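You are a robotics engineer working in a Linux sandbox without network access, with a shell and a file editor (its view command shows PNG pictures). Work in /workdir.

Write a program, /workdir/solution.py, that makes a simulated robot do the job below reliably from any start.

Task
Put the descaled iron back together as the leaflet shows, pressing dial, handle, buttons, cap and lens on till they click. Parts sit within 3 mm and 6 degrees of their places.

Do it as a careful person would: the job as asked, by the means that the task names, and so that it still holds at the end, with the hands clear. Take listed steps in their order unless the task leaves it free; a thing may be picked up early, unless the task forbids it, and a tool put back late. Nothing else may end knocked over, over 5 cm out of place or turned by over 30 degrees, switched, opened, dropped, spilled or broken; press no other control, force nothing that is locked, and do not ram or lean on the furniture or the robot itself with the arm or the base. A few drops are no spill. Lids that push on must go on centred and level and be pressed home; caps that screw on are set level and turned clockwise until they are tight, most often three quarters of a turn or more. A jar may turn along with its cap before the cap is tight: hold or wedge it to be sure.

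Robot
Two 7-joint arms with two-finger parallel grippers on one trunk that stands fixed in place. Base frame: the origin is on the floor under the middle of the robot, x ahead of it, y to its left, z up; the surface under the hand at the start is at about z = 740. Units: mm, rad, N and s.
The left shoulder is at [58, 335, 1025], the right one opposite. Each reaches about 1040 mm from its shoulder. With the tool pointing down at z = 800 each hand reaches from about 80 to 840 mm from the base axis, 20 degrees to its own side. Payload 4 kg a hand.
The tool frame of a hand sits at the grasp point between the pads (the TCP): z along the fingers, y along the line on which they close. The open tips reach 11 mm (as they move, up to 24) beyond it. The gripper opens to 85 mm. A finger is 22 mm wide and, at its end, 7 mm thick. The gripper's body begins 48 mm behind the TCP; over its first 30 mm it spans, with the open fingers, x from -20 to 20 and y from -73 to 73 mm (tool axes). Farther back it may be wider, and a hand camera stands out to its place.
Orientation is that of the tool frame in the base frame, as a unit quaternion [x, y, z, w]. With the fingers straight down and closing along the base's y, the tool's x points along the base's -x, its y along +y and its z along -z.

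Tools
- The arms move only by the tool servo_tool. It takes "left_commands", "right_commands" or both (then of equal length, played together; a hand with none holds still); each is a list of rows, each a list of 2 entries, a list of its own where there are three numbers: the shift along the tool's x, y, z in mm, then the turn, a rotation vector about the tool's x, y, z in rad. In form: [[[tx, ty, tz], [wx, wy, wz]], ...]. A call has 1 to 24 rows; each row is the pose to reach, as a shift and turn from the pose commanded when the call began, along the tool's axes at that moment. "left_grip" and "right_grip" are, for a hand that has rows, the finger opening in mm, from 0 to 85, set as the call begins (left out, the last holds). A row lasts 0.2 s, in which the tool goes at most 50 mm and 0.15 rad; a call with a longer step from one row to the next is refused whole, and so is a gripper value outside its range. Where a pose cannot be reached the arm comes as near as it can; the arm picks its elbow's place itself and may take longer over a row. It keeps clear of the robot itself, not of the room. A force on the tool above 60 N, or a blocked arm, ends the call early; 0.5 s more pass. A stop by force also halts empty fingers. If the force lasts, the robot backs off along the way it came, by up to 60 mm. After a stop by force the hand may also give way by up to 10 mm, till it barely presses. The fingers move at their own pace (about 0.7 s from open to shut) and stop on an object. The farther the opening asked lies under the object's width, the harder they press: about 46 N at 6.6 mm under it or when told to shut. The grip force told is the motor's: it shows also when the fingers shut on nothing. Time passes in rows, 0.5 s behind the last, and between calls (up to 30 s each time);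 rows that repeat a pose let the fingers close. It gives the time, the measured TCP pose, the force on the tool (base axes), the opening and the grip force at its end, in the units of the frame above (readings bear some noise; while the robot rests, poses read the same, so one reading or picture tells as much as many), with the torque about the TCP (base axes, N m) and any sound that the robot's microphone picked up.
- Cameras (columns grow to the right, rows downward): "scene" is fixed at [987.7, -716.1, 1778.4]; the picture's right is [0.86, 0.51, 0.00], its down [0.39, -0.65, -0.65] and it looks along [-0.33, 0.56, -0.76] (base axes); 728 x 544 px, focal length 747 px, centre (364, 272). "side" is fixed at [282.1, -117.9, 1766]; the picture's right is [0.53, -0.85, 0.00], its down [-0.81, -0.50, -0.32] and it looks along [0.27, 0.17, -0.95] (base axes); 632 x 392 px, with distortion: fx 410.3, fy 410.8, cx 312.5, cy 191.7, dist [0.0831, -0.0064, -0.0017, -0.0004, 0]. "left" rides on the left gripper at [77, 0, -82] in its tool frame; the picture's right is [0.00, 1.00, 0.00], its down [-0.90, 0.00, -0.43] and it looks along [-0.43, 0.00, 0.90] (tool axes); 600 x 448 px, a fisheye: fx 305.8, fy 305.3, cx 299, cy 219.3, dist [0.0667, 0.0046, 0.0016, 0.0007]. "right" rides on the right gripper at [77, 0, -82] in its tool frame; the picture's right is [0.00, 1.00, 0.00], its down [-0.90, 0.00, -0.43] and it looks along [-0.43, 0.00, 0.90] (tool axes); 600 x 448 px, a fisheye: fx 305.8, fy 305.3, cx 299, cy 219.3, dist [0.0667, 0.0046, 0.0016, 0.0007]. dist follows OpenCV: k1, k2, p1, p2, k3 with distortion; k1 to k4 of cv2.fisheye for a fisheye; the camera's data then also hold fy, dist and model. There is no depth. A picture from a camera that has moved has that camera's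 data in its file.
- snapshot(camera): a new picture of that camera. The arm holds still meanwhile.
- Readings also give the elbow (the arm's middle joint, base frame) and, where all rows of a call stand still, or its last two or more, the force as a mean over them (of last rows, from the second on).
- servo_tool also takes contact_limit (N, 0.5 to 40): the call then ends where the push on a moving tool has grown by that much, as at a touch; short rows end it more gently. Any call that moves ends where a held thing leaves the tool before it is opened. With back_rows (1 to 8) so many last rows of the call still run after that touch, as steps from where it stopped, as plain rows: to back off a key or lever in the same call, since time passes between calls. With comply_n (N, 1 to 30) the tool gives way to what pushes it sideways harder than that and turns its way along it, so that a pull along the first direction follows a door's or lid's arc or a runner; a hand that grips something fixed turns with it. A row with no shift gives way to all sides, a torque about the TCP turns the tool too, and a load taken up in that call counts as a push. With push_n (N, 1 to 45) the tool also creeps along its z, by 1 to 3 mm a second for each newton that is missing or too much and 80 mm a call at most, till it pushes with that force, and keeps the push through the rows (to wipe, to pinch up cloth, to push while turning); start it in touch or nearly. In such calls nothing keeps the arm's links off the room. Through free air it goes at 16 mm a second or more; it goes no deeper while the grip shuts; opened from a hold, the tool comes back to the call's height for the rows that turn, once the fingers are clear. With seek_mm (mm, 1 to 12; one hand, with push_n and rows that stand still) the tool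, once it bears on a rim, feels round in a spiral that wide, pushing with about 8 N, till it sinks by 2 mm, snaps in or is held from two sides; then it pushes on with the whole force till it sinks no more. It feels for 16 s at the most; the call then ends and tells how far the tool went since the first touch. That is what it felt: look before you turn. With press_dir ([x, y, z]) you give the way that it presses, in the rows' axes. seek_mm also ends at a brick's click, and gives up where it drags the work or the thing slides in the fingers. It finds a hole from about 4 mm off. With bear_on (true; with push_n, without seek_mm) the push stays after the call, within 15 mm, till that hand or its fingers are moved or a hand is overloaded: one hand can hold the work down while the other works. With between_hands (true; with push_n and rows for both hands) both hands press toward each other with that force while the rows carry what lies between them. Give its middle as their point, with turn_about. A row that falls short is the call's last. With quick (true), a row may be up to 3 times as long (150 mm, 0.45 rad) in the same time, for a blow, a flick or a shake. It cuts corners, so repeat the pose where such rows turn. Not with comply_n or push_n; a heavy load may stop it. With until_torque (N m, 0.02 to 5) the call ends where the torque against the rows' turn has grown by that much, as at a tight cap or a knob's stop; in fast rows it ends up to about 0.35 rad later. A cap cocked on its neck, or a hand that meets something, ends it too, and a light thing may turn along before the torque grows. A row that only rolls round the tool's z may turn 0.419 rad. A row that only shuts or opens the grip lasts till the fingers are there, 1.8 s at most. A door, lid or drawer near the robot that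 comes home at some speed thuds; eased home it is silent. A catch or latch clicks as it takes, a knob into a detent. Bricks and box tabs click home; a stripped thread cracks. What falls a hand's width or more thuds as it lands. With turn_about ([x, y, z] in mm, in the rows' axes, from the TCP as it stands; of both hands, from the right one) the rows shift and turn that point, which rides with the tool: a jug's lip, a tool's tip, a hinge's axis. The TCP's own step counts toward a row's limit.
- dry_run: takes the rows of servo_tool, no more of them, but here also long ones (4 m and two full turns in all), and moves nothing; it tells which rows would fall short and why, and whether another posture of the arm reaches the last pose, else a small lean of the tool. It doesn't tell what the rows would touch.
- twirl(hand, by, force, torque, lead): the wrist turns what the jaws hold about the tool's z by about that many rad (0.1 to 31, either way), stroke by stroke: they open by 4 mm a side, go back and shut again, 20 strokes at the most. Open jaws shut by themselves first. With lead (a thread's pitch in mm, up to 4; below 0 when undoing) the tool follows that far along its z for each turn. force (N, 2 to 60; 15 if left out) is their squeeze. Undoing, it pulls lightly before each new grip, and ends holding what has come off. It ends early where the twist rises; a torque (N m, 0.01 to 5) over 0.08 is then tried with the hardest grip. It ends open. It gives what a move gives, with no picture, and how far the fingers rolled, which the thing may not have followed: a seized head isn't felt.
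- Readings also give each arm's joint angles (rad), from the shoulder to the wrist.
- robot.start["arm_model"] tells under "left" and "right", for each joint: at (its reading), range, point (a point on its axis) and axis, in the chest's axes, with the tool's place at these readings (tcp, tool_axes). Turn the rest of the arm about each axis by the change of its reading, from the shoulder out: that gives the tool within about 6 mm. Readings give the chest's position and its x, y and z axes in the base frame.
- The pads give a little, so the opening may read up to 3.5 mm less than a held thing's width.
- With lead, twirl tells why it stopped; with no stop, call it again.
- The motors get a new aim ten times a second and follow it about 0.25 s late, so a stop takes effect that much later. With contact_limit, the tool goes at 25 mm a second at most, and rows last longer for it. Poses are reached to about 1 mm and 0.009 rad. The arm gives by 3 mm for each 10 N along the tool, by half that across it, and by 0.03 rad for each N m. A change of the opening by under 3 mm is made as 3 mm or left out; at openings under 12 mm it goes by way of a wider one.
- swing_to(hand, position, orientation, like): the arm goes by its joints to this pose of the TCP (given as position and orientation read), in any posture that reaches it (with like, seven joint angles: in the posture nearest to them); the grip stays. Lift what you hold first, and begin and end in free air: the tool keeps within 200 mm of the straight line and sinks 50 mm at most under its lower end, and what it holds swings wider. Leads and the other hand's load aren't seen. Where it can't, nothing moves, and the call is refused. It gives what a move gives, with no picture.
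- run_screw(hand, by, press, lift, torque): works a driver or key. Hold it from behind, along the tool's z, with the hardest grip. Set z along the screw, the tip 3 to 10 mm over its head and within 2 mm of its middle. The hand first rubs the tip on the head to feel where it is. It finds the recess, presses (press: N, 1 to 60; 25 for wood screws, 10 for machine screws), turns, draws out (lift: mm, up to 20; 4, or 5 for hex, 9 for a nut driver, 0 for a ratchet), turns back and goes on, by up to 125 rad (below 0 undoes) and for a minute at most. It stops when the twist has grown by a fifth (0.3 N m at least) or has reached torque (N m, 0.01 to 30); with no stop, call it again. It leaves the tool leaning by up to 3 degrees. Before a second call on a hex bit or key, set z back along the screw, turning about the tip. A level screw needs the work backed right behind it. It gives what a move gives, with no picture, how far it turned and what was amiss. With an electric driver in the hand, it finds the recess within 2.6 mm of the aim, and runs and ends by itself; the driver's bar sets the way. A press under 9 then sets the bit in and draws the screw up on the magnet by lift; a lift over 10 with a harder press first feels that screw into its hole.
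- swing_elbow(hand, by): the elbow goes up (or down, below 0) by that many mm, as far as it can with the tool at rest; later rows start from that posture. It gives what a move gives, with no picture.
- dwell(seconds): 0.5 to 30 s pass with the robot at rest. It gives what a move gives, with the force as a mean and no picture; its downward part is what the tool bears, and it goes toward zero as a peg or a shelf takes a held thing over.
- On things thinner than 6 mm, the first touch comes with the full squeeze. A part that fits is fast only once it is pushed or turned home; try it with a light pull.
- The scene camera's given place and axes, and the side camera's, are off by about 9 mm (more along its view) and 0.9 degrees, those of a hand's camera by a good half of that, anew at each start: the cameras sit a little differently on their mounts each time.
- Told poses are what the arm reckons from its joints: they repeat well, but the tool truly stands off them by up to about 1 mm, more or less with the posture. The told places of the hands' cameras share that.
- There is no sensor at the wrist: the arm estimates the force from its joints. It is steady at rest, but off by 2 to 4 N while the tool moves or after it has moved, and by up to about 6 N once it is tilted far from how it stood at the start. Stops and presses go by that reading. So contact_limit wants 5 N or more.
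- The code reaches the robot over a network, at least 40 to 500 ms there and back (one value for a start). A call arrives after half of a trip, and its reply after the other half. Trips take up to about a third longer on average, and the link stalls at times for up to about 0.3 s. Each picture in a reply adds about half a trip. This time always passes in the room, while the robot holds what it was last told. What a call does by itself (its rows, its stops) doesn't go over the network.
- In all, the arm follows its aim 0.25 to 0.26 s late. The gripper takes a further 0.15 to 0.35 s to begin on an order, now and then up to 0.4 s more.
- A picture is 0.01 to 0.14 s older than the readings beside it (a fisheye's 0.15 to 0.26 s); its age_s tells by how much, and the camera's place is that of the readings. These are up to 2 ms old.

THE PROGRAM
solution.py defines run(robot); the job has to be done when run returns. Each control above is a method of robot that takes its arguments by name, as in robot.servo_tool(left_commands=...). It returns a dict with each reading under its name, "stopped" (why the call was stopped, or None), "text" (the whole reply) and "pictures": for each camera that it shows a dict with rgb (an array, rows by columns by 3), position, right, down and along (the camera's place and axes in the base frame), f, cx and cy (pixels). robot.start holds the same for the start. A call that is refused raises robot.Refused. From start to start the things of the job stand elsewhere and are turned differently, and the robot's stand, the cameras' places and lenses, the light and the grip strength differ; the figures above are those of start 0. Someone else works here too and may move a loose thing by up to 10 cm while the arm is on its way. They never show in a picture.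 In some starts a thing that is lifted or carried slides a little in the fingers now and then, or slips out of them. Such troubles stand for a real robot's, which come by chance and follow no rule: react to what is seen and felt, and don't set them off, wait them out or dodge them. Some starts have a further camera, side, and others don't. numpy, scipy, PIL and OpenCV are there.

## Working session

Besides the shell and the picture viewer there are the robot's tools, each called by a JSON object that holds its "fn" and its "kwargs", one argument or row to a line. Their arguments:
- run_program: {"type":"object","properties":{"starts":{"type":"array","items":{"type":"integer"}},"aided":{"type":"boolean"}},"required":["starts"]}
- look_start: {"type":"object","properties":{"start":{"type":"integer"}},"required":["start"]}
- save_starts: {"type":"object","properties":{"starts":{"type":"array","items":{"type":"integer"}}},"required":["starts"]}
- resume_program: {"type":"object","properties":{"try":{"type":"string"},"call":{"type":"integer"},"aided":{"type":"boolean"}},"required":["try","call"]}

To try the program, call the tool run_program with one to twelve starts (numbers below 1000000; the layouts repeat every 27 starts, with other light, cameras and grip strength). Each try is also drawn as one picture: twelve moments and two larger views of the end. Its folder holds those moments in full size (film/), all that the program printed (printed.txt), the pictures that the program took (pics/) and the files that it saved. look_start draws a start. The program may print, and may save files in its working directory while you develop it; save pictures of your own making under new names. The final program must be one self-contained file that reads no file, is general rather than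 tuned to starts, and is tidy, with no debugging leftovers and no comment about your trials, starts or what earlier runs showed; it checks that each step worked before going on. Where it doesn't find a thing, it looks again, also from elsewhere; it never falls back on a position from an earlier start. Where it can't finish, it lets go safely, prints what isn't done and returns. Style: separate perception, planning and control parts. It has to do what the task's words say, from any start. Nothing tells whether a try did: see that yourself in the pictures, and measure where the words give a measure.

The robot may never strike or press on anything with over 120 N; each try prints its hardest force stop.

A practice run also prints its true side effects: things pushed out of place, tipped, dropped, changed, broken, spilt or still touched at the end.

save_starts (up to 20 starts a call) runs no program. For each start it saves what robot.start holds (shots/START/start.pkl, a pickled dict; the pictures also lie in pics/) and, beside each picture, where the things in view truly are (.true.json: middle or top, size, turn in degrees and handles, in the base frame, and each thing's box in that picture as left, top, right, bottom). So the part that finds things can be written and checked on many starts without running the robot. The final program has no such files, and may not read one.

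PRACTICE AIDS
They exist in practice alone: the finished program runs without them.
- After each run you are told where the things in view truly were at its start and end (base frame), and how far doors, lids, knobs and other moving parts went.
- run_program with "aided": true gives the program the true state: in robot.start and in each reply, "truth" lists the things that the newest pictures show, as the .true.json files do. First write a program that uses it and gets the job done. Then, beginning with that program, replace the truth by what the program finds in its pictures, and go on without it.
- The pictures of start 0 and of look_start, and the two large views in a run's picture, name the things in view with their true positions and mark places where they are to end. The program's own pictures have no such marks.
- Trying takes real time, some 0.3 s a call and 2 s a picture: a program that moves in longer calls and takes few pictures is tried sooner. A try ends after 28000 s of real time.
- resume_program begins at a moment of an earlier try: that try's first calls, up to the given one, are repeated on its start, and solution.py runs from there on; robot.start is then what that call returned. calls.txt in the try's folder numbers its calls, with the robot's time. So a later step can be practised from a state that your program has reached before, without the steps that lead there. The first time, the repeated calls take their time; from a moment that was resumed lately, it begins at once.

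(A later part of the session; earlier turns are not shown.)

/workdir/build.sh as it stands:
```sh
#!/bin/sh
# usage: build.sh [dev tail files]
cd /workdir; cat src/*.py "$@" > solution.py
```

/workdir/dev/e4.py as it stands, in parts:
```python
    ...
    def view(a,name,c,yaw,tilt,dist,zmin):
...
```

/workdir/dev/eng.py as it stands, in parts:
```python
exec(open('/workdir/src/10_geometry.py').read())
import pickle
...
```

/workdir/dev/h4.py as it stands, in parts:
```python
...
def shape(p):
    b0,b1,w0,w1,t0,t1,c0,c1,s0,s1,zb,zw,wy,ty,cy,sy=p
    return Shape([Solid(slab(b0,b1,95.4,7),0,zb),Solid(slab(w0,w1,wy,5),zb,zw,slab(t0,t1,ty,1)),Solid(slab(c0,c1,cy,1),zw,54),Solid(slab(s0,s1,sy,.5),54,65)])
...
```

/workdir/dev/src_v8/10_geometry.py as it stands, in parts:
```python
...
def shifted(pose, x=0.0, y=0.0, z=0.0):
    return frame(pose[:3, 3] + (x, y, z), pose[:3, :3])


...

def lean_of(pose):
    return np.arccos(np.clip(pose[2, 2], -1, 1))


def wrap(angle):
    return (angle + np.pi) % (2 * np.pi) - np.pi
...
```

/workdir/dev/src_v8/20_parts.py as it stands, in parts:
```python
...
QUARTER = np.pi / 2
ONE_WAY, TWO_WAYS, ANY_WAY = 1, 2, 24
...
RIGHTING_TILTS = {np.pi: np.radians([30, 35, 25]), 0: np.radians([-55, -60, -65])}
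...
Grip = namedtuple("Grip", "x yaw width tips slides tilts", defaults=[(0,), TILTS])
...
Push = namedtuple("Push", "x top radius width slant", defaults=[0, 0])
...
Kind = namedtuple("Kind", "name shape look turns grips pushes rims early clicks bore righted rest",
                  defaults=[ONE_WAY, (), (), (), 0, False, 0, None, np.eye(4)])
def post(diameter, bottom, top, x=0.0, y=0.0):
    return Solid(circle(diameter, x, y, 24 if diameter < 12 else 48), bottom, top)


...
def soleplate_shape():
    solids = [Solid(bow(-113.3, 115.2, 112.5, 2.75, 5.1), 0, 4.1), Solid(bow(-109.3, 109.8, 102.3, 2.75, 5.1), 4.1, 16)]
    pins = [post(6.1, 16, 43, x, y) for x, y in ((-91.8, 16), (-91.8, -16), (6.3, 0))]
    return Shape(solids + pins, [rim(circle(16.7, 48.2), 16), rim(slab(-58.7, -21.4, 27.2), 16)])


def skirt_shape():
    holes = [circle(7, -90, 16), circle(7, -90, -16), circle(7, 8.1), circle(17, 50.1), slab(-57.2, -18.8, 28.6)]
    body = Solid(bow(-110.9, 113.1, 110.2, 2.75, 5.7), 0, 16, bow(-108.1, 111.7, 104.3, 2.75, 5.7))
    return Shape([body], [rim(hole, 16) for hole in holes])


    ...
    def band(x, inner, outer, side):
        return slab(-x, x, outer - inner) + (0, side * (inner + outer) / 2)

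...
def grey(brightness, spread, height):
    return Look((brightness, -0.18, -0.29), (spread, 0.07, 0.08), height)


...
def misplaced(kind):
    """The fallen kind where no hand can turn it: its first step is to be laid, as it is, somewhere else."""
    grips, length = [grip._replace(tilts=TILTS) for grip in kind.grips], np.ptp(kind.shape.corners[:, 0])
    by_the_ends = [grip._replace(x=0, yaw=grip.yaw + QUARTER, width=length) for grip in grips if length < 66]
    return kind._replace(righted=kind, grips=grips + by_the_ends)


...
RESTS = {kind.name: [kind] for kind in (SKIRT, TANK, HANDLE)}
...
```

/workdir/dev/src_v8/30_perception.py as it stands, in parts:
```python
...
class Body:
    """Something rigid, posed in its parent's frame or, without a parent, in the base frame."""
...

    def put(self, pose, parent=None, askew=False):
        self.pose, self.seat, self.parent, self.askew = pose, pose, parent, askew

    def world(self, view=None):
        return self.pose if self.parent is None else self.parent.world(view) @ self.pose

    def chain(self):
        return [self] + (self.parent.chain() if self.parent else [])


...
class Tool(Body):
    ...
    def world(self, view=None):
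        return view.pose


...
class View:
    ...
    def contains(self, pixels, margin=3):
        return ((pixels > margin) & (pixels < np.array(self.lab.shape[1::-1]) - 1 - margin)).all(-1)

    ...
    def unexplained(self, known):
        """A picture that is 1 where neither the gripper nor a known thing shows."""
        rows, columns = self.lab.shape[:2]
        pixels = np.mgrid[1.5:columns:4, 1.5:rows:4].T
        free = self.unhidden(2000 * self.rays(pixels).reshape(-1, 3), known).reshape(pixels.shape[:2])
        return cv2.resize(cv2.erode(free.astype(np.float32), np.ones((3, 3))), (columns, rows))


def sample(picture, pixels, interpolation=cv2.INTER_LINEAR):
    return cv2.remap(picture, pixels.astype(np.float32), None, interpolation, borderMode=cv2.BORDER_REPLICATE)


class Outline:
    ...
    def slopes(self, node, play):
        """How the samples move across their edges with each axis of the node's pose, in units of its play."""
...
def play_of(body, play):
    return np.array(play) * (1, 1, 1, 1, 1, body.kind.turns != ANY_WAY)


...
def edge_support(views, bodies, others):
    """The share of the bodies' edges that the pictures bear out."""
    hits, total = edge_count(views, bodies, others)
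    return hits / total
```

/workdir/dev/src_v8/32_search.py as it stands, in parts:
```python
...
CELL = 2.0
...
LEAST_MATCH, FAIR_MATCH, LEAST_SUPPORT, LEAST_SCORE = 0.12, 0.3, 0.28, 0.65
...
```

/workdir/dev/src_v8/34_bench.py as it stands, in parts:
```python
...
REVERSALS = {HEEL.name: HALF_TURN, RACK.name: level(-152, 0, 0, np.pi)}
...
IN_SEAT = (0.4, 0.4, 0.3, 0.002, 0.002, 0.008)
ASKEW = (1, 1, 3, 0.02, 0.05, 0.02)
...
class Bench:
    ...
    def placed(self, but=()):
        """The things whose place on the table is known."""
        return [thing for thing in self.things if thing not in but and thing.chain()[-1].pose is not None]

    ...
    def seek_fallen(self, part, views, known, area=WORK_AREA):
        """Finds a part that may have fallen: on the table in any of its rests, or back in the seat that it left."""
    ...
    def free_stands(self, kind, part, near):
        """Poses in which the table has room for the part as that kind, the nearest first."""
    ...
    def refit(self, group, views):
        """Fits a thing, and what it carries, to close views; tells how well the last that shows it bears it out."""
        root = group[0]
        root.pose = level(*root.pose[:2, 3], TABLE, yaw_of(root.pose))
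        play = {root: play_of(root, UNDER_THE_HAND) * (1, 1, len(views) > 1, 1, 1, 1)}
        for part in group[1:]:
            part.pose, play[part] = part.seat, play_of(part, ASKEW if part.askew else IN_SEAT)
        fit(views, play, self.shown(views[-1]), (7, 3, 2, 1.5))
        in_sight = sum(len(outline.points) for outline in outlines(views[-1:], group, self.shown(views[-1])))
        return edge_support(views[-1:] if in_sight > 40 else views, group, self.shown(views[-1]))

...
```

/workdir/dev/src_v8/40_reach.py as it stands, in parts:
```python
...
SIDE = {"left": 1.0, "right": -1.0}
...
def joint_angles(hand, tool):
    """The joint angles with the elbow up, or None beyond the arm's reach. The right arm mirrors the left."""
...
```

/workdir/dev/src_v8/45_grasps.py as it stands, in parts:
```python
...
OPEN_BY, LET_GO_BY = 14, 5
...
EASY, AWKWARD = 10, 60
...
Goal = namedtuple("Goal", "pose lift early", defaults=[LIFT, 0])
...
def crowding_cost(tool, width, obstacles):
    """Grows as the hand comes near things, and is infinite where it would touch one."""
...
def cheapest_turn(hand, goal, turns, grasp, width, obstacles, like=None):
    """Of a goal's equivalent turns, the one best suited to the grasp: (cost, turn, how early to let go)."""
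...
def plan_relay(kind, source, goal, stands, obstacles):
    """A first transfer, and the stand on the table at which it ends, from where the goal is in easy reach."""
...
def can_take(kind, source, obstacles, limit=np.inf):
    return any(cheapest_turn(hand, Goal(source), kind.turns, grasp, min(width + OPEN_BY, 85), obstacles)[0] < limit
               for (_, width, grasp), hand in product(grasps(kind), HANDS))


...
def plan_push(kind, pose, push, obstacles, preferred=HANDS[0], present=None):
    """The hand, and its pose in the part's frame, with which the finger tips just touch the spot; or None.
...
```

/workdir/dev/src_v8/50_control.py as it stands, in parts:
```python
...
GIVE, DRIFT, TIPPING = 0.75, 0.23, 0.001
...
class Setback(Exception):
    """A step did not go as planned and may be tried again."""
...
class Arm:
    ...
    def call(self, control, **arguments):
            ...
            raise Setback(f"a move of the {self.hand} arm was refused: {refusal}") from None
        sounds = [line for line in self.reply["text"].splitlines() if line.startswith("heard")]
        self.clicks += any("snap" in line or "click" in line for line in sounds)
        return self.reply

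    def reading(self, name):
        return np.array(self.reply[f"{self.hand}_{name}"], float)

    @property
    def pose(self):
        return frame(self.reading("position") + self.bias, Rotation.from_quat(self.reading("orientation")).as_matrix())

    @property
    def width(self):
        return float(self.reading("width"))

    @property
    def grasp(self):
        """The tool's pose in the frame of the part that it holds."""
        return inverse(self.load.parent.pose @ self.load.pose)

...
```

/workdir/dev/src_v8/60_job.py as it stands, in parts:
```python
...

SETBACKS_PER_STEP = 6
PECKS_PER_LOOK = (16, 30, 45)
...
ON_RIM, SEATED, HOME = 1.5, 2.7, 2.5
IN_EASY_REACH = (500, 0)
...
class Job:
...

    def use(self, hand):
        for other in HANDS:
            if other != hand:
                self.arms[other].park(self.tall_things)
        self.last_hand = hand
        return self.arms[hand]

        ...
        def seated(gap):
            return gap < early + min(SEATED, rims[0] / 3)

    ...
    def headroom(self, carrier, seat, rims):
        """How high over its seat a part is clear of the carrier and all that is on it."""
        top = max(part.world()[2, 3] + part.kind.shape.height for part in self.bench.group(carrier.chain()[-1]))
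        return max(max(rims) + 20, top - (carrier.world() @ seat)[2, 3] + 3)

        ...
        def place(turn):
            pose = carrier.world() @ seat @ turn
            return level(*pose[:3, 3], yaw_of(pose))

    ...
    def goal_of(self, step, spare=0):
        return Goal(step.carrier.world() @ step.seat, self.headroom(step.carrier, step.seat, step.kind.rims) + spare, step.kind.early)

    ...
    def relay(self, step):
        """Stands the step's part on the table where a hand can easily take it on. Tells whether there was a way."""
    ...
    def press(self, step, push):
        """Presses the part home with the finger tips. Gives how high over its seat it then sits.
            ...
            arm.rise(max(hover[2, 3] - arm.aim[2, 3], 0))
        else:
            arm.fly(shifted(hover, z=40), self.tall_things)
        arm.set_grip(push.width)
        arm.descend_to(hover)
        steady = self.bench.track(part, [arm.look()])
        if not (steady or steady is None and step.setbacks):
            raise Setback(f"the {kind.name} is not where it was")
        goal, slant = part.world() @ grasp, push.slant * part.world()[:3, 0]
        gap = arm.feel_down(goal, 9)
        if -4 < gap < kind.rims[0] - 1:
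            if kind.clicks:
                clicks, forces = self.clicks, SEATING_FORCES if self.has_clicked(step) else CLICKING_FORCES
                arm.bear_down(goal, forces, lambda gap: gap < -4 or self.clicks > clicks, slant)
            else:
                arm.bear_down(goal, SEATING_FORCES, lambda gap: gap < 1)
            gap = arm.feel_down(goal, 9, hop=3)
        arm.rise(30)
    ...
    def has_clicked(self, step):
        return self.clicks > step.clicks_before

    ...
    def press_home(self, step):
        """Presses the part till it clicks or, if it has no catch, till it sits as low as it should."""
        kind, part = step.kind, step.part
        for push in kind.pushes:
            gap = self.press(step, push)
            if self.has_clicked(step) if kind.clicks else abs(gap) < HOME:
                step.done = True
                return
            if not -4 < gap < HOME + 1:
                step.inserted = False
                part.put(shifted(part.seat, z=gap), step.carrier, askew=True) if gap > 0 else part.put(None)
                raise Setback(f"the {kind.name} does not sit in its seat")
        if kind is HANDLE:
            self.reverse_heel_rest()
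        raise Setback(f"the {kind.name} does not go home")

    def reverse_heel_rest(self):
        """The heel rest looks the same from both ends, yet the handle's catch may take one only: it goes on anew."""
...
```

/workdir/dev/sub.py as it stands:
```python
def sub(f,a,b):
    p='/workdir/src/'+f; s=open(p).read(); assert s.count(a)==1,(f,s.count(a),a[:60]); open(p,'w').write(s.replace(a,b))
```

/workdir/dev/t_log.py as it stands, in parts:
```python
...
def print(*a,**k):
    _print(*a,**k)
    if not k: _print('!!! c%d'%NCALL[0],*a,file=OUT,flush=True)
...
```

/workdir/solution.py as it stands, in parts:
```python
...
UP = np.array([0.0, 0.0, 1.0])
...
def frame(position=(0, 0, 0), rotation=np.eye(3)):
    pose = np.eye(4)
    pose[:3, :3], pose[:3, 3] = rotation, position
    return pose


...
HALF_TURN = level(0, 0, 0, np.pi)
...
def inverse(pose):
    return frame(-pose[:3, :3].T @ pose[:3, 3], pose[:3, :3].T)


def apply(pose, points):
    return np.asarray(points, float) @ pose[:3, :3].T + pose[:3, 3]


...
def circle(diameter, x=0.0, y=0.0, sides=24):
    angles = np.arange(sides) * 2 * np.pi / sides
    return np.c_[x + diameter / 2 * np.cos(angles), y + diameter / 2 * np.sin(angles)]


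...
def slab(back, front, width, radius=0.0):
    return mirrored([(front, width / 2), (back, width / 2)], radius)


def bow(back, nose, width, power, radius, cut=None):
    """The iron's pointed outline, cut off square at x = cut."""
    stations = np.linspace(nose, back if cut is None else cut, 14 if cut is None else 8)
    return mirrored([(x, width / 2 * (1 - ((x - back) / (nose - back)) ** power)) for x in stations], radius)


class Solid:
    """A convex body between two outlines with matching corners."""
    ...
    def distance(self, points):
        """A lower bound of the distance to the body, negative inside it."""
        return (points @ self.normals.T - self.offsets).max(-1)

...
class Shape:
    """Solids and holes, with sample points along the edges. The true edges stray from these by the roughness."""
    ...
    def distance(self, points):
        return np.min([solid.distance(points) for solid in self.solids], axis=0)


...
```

```bash
cd /workdir; python3 - <<'E'
exec(open('dev/sub.py').read())
sub('30_perception.py','''    def put(self, pose, parent=None, askew=False):
        self.pose, self.seat, self.parent, self.askew = pose, pose, parent, askew
''','''    def put(self, seat, parent=None, raised=0.0):
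        """A part that is raised hangs that far over its seat, and maybe askew."""
        self.seat, self.parent, self.raised = seat, parent, raised
        self.pose = shifted(seat, z=raised) if raised else seat
''')
sub('34_bench.py','''            part.pose, play[part] = part.seat, play_of(part, ASKEW if part.askew else IN_SEAT)
''','''            part.pose, play[part] = shifted(part.seat, z=part.raised), play_of(part, ASKEW if part.raised else IN_SEAT)
''')
sub('60_job.py','''        goal, slant = part.world() @ grasp, push.slant * part.world()[:3, 0]
''','''        seated = step.carrier.world() @ part.seat if part.raised else part.world()
        goal, slant = seated @ grasp, push.slant * seated[:3, 0]
''')
sub('60_job.py','''        """Presses the part till it clicks or, if it has no catch, till it sits as low as it should."""
        kind, part = step.kind, step.part
        for push in kind.pushes:
            gap = self.press(step, push)
            if self.has_clicked(step) if kind.clicks else abs(gap) < HOME:
                step.done = True
                return
            if not -4 < gap < HOME + 1:
                step.inserted = False
                part.put(shifted(part.seat, z=gap), step.carrier, askew=True) if gap > 0 else part.put(None)
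                raise Setback(f"the {kind.name} does not sit in its seat")
''','''        """Presses the part till it clicks or, if it has no catch, till it sits as low as it should.

        One that hangs above its seat may yet drop in: it is taken out only once it is felt twice at the same height."""
        kind, part = step.kind, step.part
        for push in kind.pushes:
            gap = self.press(step, push)
            step.done = self.has_clicked(step) if kind.clicks else abs(gap) < HOME
            if not step.done and not -4 < gap < HOME + 1:
                step.inserted = gap > 0 and abs(gap - part.raised) > HOME
                part.put(part.seat, step.carrier, raised=gap) if gap > 0 else part.put(None)
                raise Setback(f"the {kind.name} does not sit in its seat")
            if part.raised:
                part.put(part.seat, step.carrier)
            if step.done:
                return
''')
sub('60_job.py','SETBACKS_PER_STEP = 6','SETBACKS_PER_STEP = 8')
E
./build.sh; awk 'length>120{print FILENAME": "FNR": "length}' src/*.py | wc -l;  awk 'length>125{print FILENAME":"FNR": "$0}' src/*.py; grep -n "askew" src/*.py dev/t_log.py dev/lib.py
```

```text
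41
src/20_parts.py:59:     solids = [Solid(bow(-160.9, 58.6, 96.8, 2.75, 4.5, -50), 0, 14), Solid(bow(-160.9, 52.4, 90.6, 2.75, 3.6, -47.5), 14, 24.2),
src/20_parts.py:66:     return Shape([Solid(slab(-19, 19, 96, 7), 0, 14.5), Solid(slab(-17.5, 17.5, 95.5, 5), 14.5, 34, slab(-16.3, 16.3, 47.8, 1)),
src/20_parts.py:84:     return Shape([post(4, 0, 16), post(7.2, 16, 60), post(15.7, 60, 98.2), Solid(circle(15.7, sides=48), 98.2, 100, circle(12.2, sides=48))])
src/20_parts.py:158: SOLEPLATE = Kind("soleplate", soleplate_shape(), grey(0.2, 0.17, 12), ONE_WAY, [Grip(-91.8, yaw, 38, (34,)) for yaw in (0, np.pi)])
src/20_parts.py:163: SKIRT = Kind("skirt", skirt_shape(), grey(-0.3, 0.22, 12), ONE_WAY, [Grip(-83.2, yaw, 52, (7,)) for yaw in (QUARTER, -QUARTER)],
src/20_parts.py:166:             [Grip(-14, yaw, 48, (32,)) for yaw in (0, np.pi)] + [Grip(-14.4, yaw, 71.4, (37,)) for yaw in (QUARTER, -QUARTER)],
src/30_perception.py:136:         profile = np.mean([sample(self.view.lab, line + k * self.along[:, None], cv2.INTER_CUBIC) for k in (-1.5, 0, 1.5)], 0)
src/30_perception.py:198:             slopes.append(np.hstack([outline.slopes(node, play[node]) if node in acting else np.zeros((len(outline.points), 6))
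src/32_search.py:63:         weight = sample(view.unexplained(known), pixels) * view.contains(pixels) * (300 / np.linalg.norm(local, axis=-1)) ** 3
src/34_bench.py:42:         return self.placed(but) + [thing for thing in self.things if thing.chain()[-1] is view.eye.parent and thing not in but]
src/34_bench.py:57:         if found and body.kind.name in REVERSALS and not body.kind.righted and former is not None and body.pose[:2, 0] @ former[:2, 0] < 0:
src/34_bench.py:65:         options += [Body(body.kind, body.pose @ HALF_TURN) for body in options if body.kind.righted and body.kind.turns == ONE_WAY]
src/34_bench.py:91:                     if thing.kind.name not in RESTS or not any(self.seek_fallen(thing, views, known, area) for area in areas):
src/40_reach.py:81:         for radius, bearing, z, yaw in np.linspace(first, last, int(np.linalg.norm((last - first) / (42, 0.08, 42, 0.13))) + 2):
src/45_grasps.py:40:             gap = min(shape.distance(local).min(), gripper.distance(apply(inverse(tool) @ pose, shape.points[::3])).min()) - doubt
src/45_grasps.py:186:             extra, turn, _ = cheapest_turn(hand, goal, TWO_WAYS if push.width else ANY_WAY, grasp, push.width, obstacles, present)
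src/50_control.py:181:                 aim = frame(place, Rotation.from_rotvec(TIPPING * depth * np.cross(UP, outward)).as_matrix() @ anchor[:3, :3])
src/60_job.py:175:             cost, turn, raised = cheapest_turn(arm.hand, Goal(place(np.eye(4)), lift, early), part.kind.turns, arm.plan.grasp,
src/60_job.py:215:         return Goal(step.carrier.world() @ step.seat, self.headroom(step.carrier, step.seat, step.kind.rims) + spare, step.kind.early)
src/60_job.py:239:         plan, stand = plan_relay(part.kind, part.world(), self.goal_of(step), bench.free_stands(part.kind, part, IN_EASY_REACH), bench.placed([part]))
src/60_job.py:257:         """Gives a fallen part a quarter turn toward upright, or lays it where that can be done. The rod goes into the rack."""
src/60_job.py:336:             if later is not step and not later.done and later.part and later.part.parent is later.carrier and not self.relay(later):
src/30_perception.py:26:        """A part that is raised hangs that far over its seat, and maybe askew."""
```

```bash
cd /workdir; awk 'length>120{print FILENAME":"FNR": "$0}' src/*.py | sed 's/^src\///'
```

```text
20_parts.py:42:     grip, push = Grip(0, 0, round(diameter + 0.1), (2,), slides), Push(0, round(height + 0.75), min(round(diameter / 2), 11))
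20_parts.py:59:     solids = [Solid(bow(-160.9, 58.6, 96.8, 2.75, 4.5, -50), 0, 14), Solid(bow(-160.9, 52.4, 90.6, 2.75, 3.6, -47.5), 14, 24.2),
20_parts.py:66:     return Shape([Solid(slab(-19, 19, 96, 7), 0, 14.5), Solid(slab(-17.5, 17.5, 95.5, 5), 14.5, 34, slab(-16.3, 16.3, 47.8, 1)),
20_parts.py:84:     return Shape([post(4, 0, 16), post(7.2, 16, 60), post(15.7, 60, 98.2), Solid(circle(15.7, sides=48), 98.2, 100, circle(12.2, sides=48))])
20_parts.py:95:     return Shape([Solid(slab(-15, 15, 420), 0, 0.5, drawn=False), Solid(slab(-15, -13, 420), 0, 262, slab(142, 144, 420)),
20_parts.py:110:                    Solid(band(7.5, half + 6, half + 14, side), tip - 40, tip - 5, band(7.5, half + 6, half + 12.5, side)),
20_parts.py:133:             grips += [Grip(x, yaw, grip.width, (max(z - 8, 1.5),), tilts=tilts) for yaw, tilts in RIGHTING_TILTS.items()]
20_parts.py:158: SOLEPLATE = Kind("soleplate", soleplate_shape(), grey(0.2, 0.17, 12), ONE_WAY, [Grip(-91.8, yaw, 38, (34,)) for yaw in (0, np.pi)])
20_parts.py:163: SKIRT = Kind("skirt", skirt_shape(), grey(-0.3, 0.22, 12), ONE_WAY, [Grip(-83.2, yaw, 52, (7,)) for yaw in (QUARTER, -QUARTER)],
20_parts.py:166:             [Grip(-14, yaw, 48, (32,)) for yaw in (0, np.pi)] + [Grip(-14.4, yaw, 71.4, (37,)) for yaw in (QUARTER, -QUARTER)],
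30_perception.py:39:     return min((body.kind.shape.distance(apply(inverse(body.world()), points)).min() for body in bodies), default=np.inf)
30_perception.py:83:         return points[..., :2] * (angle * np.polyval(self.bend, angle ** 2) / radius)[..., None] * self.focal + self.centre
30_perception.py:88:         angle = np.interp(np.linalg.norm(bent, axis=-1, keepdims=True), angles * np.polyval(self.bend, angles ** 2), angles)
30_perception.py:136:         profile = np.mean([sample(self.view.lab, line + k * self.along[:, None], cv2.INTER_CUBIC) for k in (-1.5, 0, 1.5)], 0)
30_perception.py:198:             slopes.append(np.hstack([outline.slopes(node, play[node]) if node in acting else np.zeros((len(outline.points), 6))
30_perception.py:215:     """How many of the bodies' edge samples the pictures bear out, and of how many. One lost in glare counts for less."""
32_search.py:63:         weight = sample(view.unexplained(known), pixels) * view.contains(pixels) * (300 / np.linalg.norm(local, axis=-1)) ** 3
32_search.py:71:     cv2.fillConvexPoly(picture, cv2.convexHull(np.rint((points[:, 1::-1] - corner[::-1]) / CELL).astype(np.int32)), value)
32_search.py:98:         enough = np.maximum(max(0.7 * peaks.max(), LEAST_MATCH), 0.92 * np.maximum(np.roll(peaks, 1), np.roll(peaks, -1)))
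32_search.py:140:         rings = [np.c_[circle(diameter), np.full(24, z)] for diameter in (bore / 2, min(bore + 6, bore / 2 + shape.reach))]
32_search.py:150:     """Grows with each of the body's edges that shows and falls with each that doesn't, so it tells like shapes apart."""
34_bench.py:42:         return self.placed(but) + [thing for thing in self.things if thing.chain()[-1] is view.eye.parent and thing not in but]
34_bench.py:57:         if found and body.kind.name in REVERSALS and not body.kind.righted and former is not None and body.pose[:2, 0] @ former[:2, 0] < 0:
34_bench.py:65:         options += [Body(body.kind, body.pose @ HALF_TURN) for body in options if body.kind.righted and body.kind.turns == ONE_WAY]
34_bench.py:91:                     if thing.kind.name not in RESTS or not any(self.seek_fallen(thing, views, known, area) for area in areas):
34_bench.py:163:             results.append((edge_support([view], [part], self.placed()) + 0.12 * stayed + 0.02 * (not radii), hold.pose))
40_reach.py:81:         for radius, bearing, z, yaw in np.linspace(first, last, int(np.linalg.norm((last - first) / (42, 0.08, 42, 0.13))) + 2):
45_grasps.py:40:             gap = min(shape.distance(local).min(), gripper.distance(apply(inverse(tool) @ pose, shape.points[::3])).min()) - doubt
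45_grasps.py:137:                 cost += crowding_cost(tool, 85, obstacles) + distance / 4 - 20 * tilt + 15 * (SIDE[hand] * pose[1, 3] < 0)
45_grasps.py:186:             extra, turn, _ = cheapest_turn(hand, goal, TWO_WAYS if push.width else ANY_WAY, grasp, push.width, obstacles, present)
50_control.py:106:         rows = [row for row, before in zip(rows, [self.aim] + rows) if not np.allclose(row, before, atol=1e-6)] or rows[-1:]
50_control.py:118:         self.call("swing_to", hand=self.hand, position=pose[:3, 3].tolist(), like=joint_angles(self.hand, pose).tolist(),
50_control.py:181:                 aim = frame(place, Rotation.from_rotvec(TIPPING * depth * np.cross(UP, outward)).as_matrix() @ anchor[:3, :3])
60_job.py:175:             cost, turn, raised = cheapest_turn(arm.hand, Goal(place(np.eye(4)), lift, early), part.kind.turns, arm.plan.grasp,
60_job.py:215:         return Goal(step.carrier.world() @ step.seat, self.headroom(step.carrier, step.seat, step.kind.rims) + spare, step.kind.early)
60_job.py:239:         plan, stand = plan_relay(part.kind, part.world(), self.goal_of(step), bench.free_stands(part.kind, part, IN_EASY_REACH), bench.placed([part]))
60_job.py:257:         """Gives a fallen part a quarter turn toward upright, or lays it where that can be done. The rod goes into the rack."""
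60_job.py:267:             part.kind, goals = misplaced(kind), (Goal(stand) for stand in stands if can_take(kind, stand, obstacles, EASY))
60_job.py:299:         plan = plan_push(kind, part.world(), push, self.bench.placed([part]), self.last_hand, self.arms[self.last_hand].aim)
60_job.py:336:             if later is not step and not later.done and later.part and later.part.parent is later.carrier and not self.relay(later):
60_job.py:385:         while (step := next((step for step in self.steps if not step.done), None)) and step.setbacks < SETBACKS_PER_STEP:
```

```bash
cd /workdir; cp -r src dev/src_v9; cat > /tmp/rf.py <<'E'
R = {
('20_parts.py',42): '''    grip = Grip(0, 0, round(diameter + 0.1), (2,), slides)
    push = Push(0, round(height + 0.75), min(round(diameter / 2), 11))''',
('20_parts.py',59): '''    solids = [Solid(bow(-160.9, 58.6, 96.8, 2.75, 4.5, -50), 0, 14),
              Solid(bow(-160.9, 52.4, 90.6, 2.75, 3.6, -47.5), 14, 24.2),''',
('20_parts.py',66): '''    return Shape([Solid(slab(-19, 19, 96, 7), 0, 14.5),
                  Solid(slab(-17.5, 17.5, 95.5, 5), 14.5, 34, slab(-16.3, 16.3, 47.8, 1)),''',
('20_parts.py',84): '''    return Shape([post(4, 0, 16), post(7.2, 16, 60), post(15.7, 60, 98.2),
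                  Solid(circle(15.7, sides=48), 98.2, 100, circle(12.2, sides=48))])''',
('20_parts.py',95): '''    return Shape([Solid(slab(-15, 15, 420), 0, 0.5, drawn=False),
                  Solid(slab(-15, -13, 420), 0, 262, slab(142, 144, 420)),''',
('20_parts.py',110): '''                   Solid(band(7.5, half + 6, half + 14, side), tip - 40, tip - 5,
                         band(7.5, half + 6, half + 12.5, side)),''',
('20_parts.py',133): '''            tips = (max(z - 8, 1.5),)
            grips += [Grip(x, yaw, grip.width, tips, tilts=tilts) for yaw, tilts in RIGHTING_TILTS.items()]''',
('20_parts.py',158): '''SOLEPLATE = Kind("soleplate", soleplate_shape(), grey(0.2, 0.17, 12), ONE_WAY,
                 [Grip(-91.8, yaw, 38, (34,)) for yaw in (0, np.pi)])''',
('20_parts.py',163): '''SKIRT = Kind("skirt", skirt_shape(), grey(-0.3, 0.22, 12), ONE_WAY,
             [Grip(-83.2, yaw, 52, (7,)) for yaw in (QUARTER, -QUARTER)],''',
('20_parts.py',166): '''            [Grip(-14, yaw, 48, (32,)) for yaw in (0, np.pi)]
            + [Grip(-14.4, yaw, 71.4, (37,)) for yaw in (QUARTER, -QUARTER)],''',
('30_perception.py',39): '''    gaps = (body.kind.shape.distance(apply(inverse(body.world()), points)).min() for body in bodies)
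    return min(gaps, default=np.inf)''',
('30_perception.py',83): '''        stretch = angle * np.polyval(self.bend, angle ** 2) / radius
        return points[..., :2] * stretch[..., None] * self.focal + self.centre''',
('30_perception.py',88): '''        radii = angles * np.polyval(self.bend, angles ** 2)
        angle = np.interp(np.linalg.norm(bent, axis=-1, keepdims=True), radii, angles)''',
('30_perception.py',136): '''        profile = np.mean([sample(self.view.lab, line + k * self.along[:, None], cv2.INTER_CUBIC)
                           for k in (-1.5, 0, 1.5)], 0)''',
('30_perception.py',198): '''            still = np.zeros((len(outline.points), 6))
            slopes.append(np.hstack([outline.slopes(node, play[node]) if node in acting else still for node in nodes]))''',
('30_perception.py',199): None,
('30_perception.py',215): '''    """How many of the bodies' edge samples the pictures bear out, and of how many. One in glare counts for less."""''',
('32_search.py',63): '''        nearness = 300 / np.linalg.norm(local, axis=-1)
        weight = sample(view.unexplained(known), pixels) * view.contains(pixels) * nearness ** 3''',
('32_search.py',71): '''    cells = np.rint((points[:, 1::-1] - corner[::-1]) / CELL).astype(np.int32)
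    cv2.fillConvexPoly(picture, cv2.convexHull(cells), value)''',
('32_search.py',98): '''        neighbours = np.maximum(np.roll(peaks, 1), np.roll(peaks, -1))
        enough = np.maximum(max(0.7 * peaks.max(), LEAST_MATCH), 0.92 * neighbours)''',
('32_search.py',140): '''        diameters = (bore / 2, min(bore + 6, bore / 2 + shape.reach))
        rings = apply(pose, [np.c_[circle(diameter), np.full(24, z)] for diameter in diameters])''',
('32_search.py',141): None,
('32_search.py',150): '''    """Grows with each of the body's edges that shows and falls with each that doesn't: it tells like shapes apart."""''',
('34_bench.py',42): '''        held = [thing for thing in self.things if thing.chain()[-1] is view.eye.parent and thing not in but]
        return self.placed(but) + held''',
('34_bench.py',57): '''        reversible = body.kind.name in REVERSALS and not body.kind.righted
        if found and reversible and former is not None and body.pose[:2, 0] @ former[:2, 0] < 0:''',
('34_bench.py',65): '''        options += [Body(body.kind, body.pose @ HALF_TURN)
                    for body in options if body.kind.righted and body.kind.turns == ONE_WAY]''',
('34_bench.py',91): '''                    sightings = (self.seek_fallen(thing, views, known, area) for area in areas)
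                    if thing.kind.name not in RESTS or not any(sightings):''',
('34_bench.py',163): '''            support = edge_support([view], [part], self.placed())
            results.append((support + 0.12 * stayed + 0.02 * (not radii), hold.pose))''',
('40_reach.py',81): '''        count = int(np.linalg.norm((last - first) / (42, 0.08, 42, 0.13))) + 2
        for radius, bearing, z, yaw in np.linspace(first, last, count):''',
('45_grasps.py',40): '''            in_tool = apply(inverse(tool) @ pose, shape.points[::3])
            gap = min(shape.distance(local).min(), gripper.distance(in_tool).min()) - doubt''',
('45_grasps.py',137): '''                across = SIDE[hand] * pose[1, 3] < 0
                cost += crowding_cost(tool, 85, obstacles) + distance / 4 - 20 * tilt + 15 * across''',
('45_grasps.py',186): '''            turns = TWO_WAYS if push.width else ANY_WAY
            extra, turn, _ = cheapest_turn(hand, goal, turns, grasp, push.width, obstacles, present)''',
('50_control.py',106): '''        moves = [row for row, before in zip(rows, [self.aim] + rows) if not np.allclose(row, before, atol=1e-6)]
        rows = moves or rows[-1:]''',
('50_control.py',118): '''        self.call("swing_to", hand=self.hand, position=pose[:3, 3].tolist(),
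                  like=joint_angles(self.hand, pose).tolist(),''',
('50_control.py',181): '''                tipping = Rotation.from_rotvec(TIPPING * depth * np.cross(UP, outward)).as_matrix()
                aim = frame(place, tipping @ anchor[:3, :3])''',
('60_job.py',175): '''            cost, turn, raised = cheapest_turn(arm.hand, Goal(place(np.eye(4)), lift, early), part.kind.turns,
                                               arm.plan.grasp, arm.plan.width + LET_GO_BY, bench.placed())'''.replace('cost, turn, raised = cheapest','_, turn, raised = cheapest').replace('                                               arm.plan.grasp','                                            arm.plan.grasp'),
('60_job.py',176): None,
('60_job.py',215): '''        lift = self.headroom(step.carrier, step.seat, step.kind.rims) + spare
        return Goal(step.carrier.world() @ step.seat, lift, step.kind.early)''',
('60_job.py',239): '''        stands = bench.free_stands(part.kind, part, IN_EASY_REACH)
        plan, stand = plan_relay(part.kind, part.world(), self.goal_of(step), stands, bench.placed([part]))''',
('60_job.py',257): '''        """Gives a fallen part a quarter turn toward upright, or lays it where that can be done. The rod is racked."""''',
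('60_job.py',267): '''            goals = (Goal(stand) for stand in stands if can_take(kind, stand, obstacles, EASY))
            part.kind = misplaced(kind)''',
('60_job.py',299): '''        present = self.arms[self.last_hand].aim
        plan = plan_push(kind, part.world(), push, self.bench.placed([part]), self.last_hand, present)''',
('60_job.py',336): '''            in_the_way = later is not step and not later.done and later.part and later.part.parent is later.carrier
            if in_the_way and not self.relay(later):''',
('60_job.py',385): '''        while (step := self.next_step) and step.setbacks < SETBACKS_PER_STEP:''',
}
import collections
for f in {k[0] for k in R}:
    L=open('dev/src_v9/'+f).read().split('\n'); out=[]
    for i,l in enumerate(L,1):
        if (f,i) in R:
            if R[f,i] is None: print('DROP',f,i,l)
            else: out.append(R[f,i])
        else: out.append(l)
    open('src/'+f,'w').write('\n'.join(out))
exec(open('dev/sub.py').read())
sub('60_job.py','''    def use(self, hand):''','''    @property
    def next_step(self):
        return next((step for step in self.steps if not step.done), None)

    def use(self, hand):''')
E
python3 /tmp/rf.py; ./build.sh; python3 -c "import solution"; awk 'length>120{print FILENAME":"FNR": "$0}' src/*.py; diff -r dev/src_v9 src | grep -c '^>' 
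python3 - <<'E'
import ast,re,collections
s=open('/workdir/solution.py').read(); t=ast.parse(s)
words=collections.Counter(re.findall(r'[A-Za-z_]\w*',s))
names=[n.name for n in ast.walk(t) if isinstance(n,(ast.FunctionDef,ast.ClassDef))]+[n.id for n in ast.walk(t) if isinstance(n,ast.Name) and isinstance(n.ctx,ast.Store)]+[a.asname or a.name for n in ast.walk(t) if isinstance(n,(ast.Import,ast.ImportFrom)) for a in n.names]
print('once:',sorted({n for n in names if words[n]==1}))
for fn in ast.walk(t):
    if isinstance(fn,ast.FunctionDef):
        st={n.id for n in ast.walk(fn) if isinstance(n,ast.Name) and isinstance(n.ctx,ast.Store)}|{a.arg for a in fn.args.args}
        ld={n.id for n in ast.walk(fn) if isinstance(n,ast.Name) and isinstance(n.ctx,ast.Load)}
        if st-ld-{'_','self'}: print(fn.name,st-ld-{'_','self'})
E
```

```text
DROP 60_job.py 176                                                arm.plan.width + LET_GO_BY, bench.placed())
DROP 30_perception.py 199                                      for node in nodes]))
DROP 32_search.py 141         rings = apply(pose, rings)
82
once: ['lean_of', 'run']
```

```bash
cd /workdir; python3 - <<'E'
exec(open('dev/sub.py').read())
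sub('10_geometry.py','''def lean_of(pose):
    return np.arccos(np.clip(pose[2, 2], -1, 1))


''','')
E
grep -n "lean_of" dev/*.py | head; ./build.sh; cat dev/d4.py | head -30; time python3 dev/d4.py 3 2>&1 | tail -20
```

```text
exec(open('/workdir/dev/lib.py').read())
cal=pickle.load(open('/workdir/dev/cal.pkl','rb'))
for s in map(int,sys.argv[1:]):
    t0=time.time(); eyes,V,B=survey_data(s); b=Bench(list(eyes.values())); b.take_stock(V); out=[]
    for t in b.things:
        if t.kind is LEAFLET: out.append('leaf %s'%(None if t.pose is None else (t.pose[:2,3].round().tolist(),round(np.degrees(yaw_of(t.pose)))),)); continue
        if t.chain()[-1].pose is None: out.append(t.kind.name+' MISSING'); continue
        T=min([x for x in B if x.kind is t.kind],key=lambda x:np.linalg.norm((x.pose-t.world())[:2,3])); d=np.linalg.norm((T.pose-t.world())[:2,3])
        a=0 if t.kind.turns==ANY_WAY else abs(np.degrees(wrap((yaw_of(T.pose)-yaw_of(t.world()))*t.kind.turns)/t.kind.turns))
        if d>2.2 or a>2: out.append('%s %.1f mm %.0f deg'%(t.kind.name,d,a))
    print(s,'%ds'%(time.time()-t0),'dM %.1f'%max(np.linalg.norm((eyes[h].pose-cal[s][0][h])[:3,3]) for h in HANDS),out,flush=True)
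3 43s dM 0.4 ['leaf ([873.0, 108.0], -9)']
real	0m44.228s
user	0m47.471s
sys	0m0.991s
```

```bash
cd /workdir; cp -r src dev/src_v10; ./build.sh dev/t_log.py; python3 -c "import ast;ast.parse(open('solution.py').read())"
```

```text
(no output)
```

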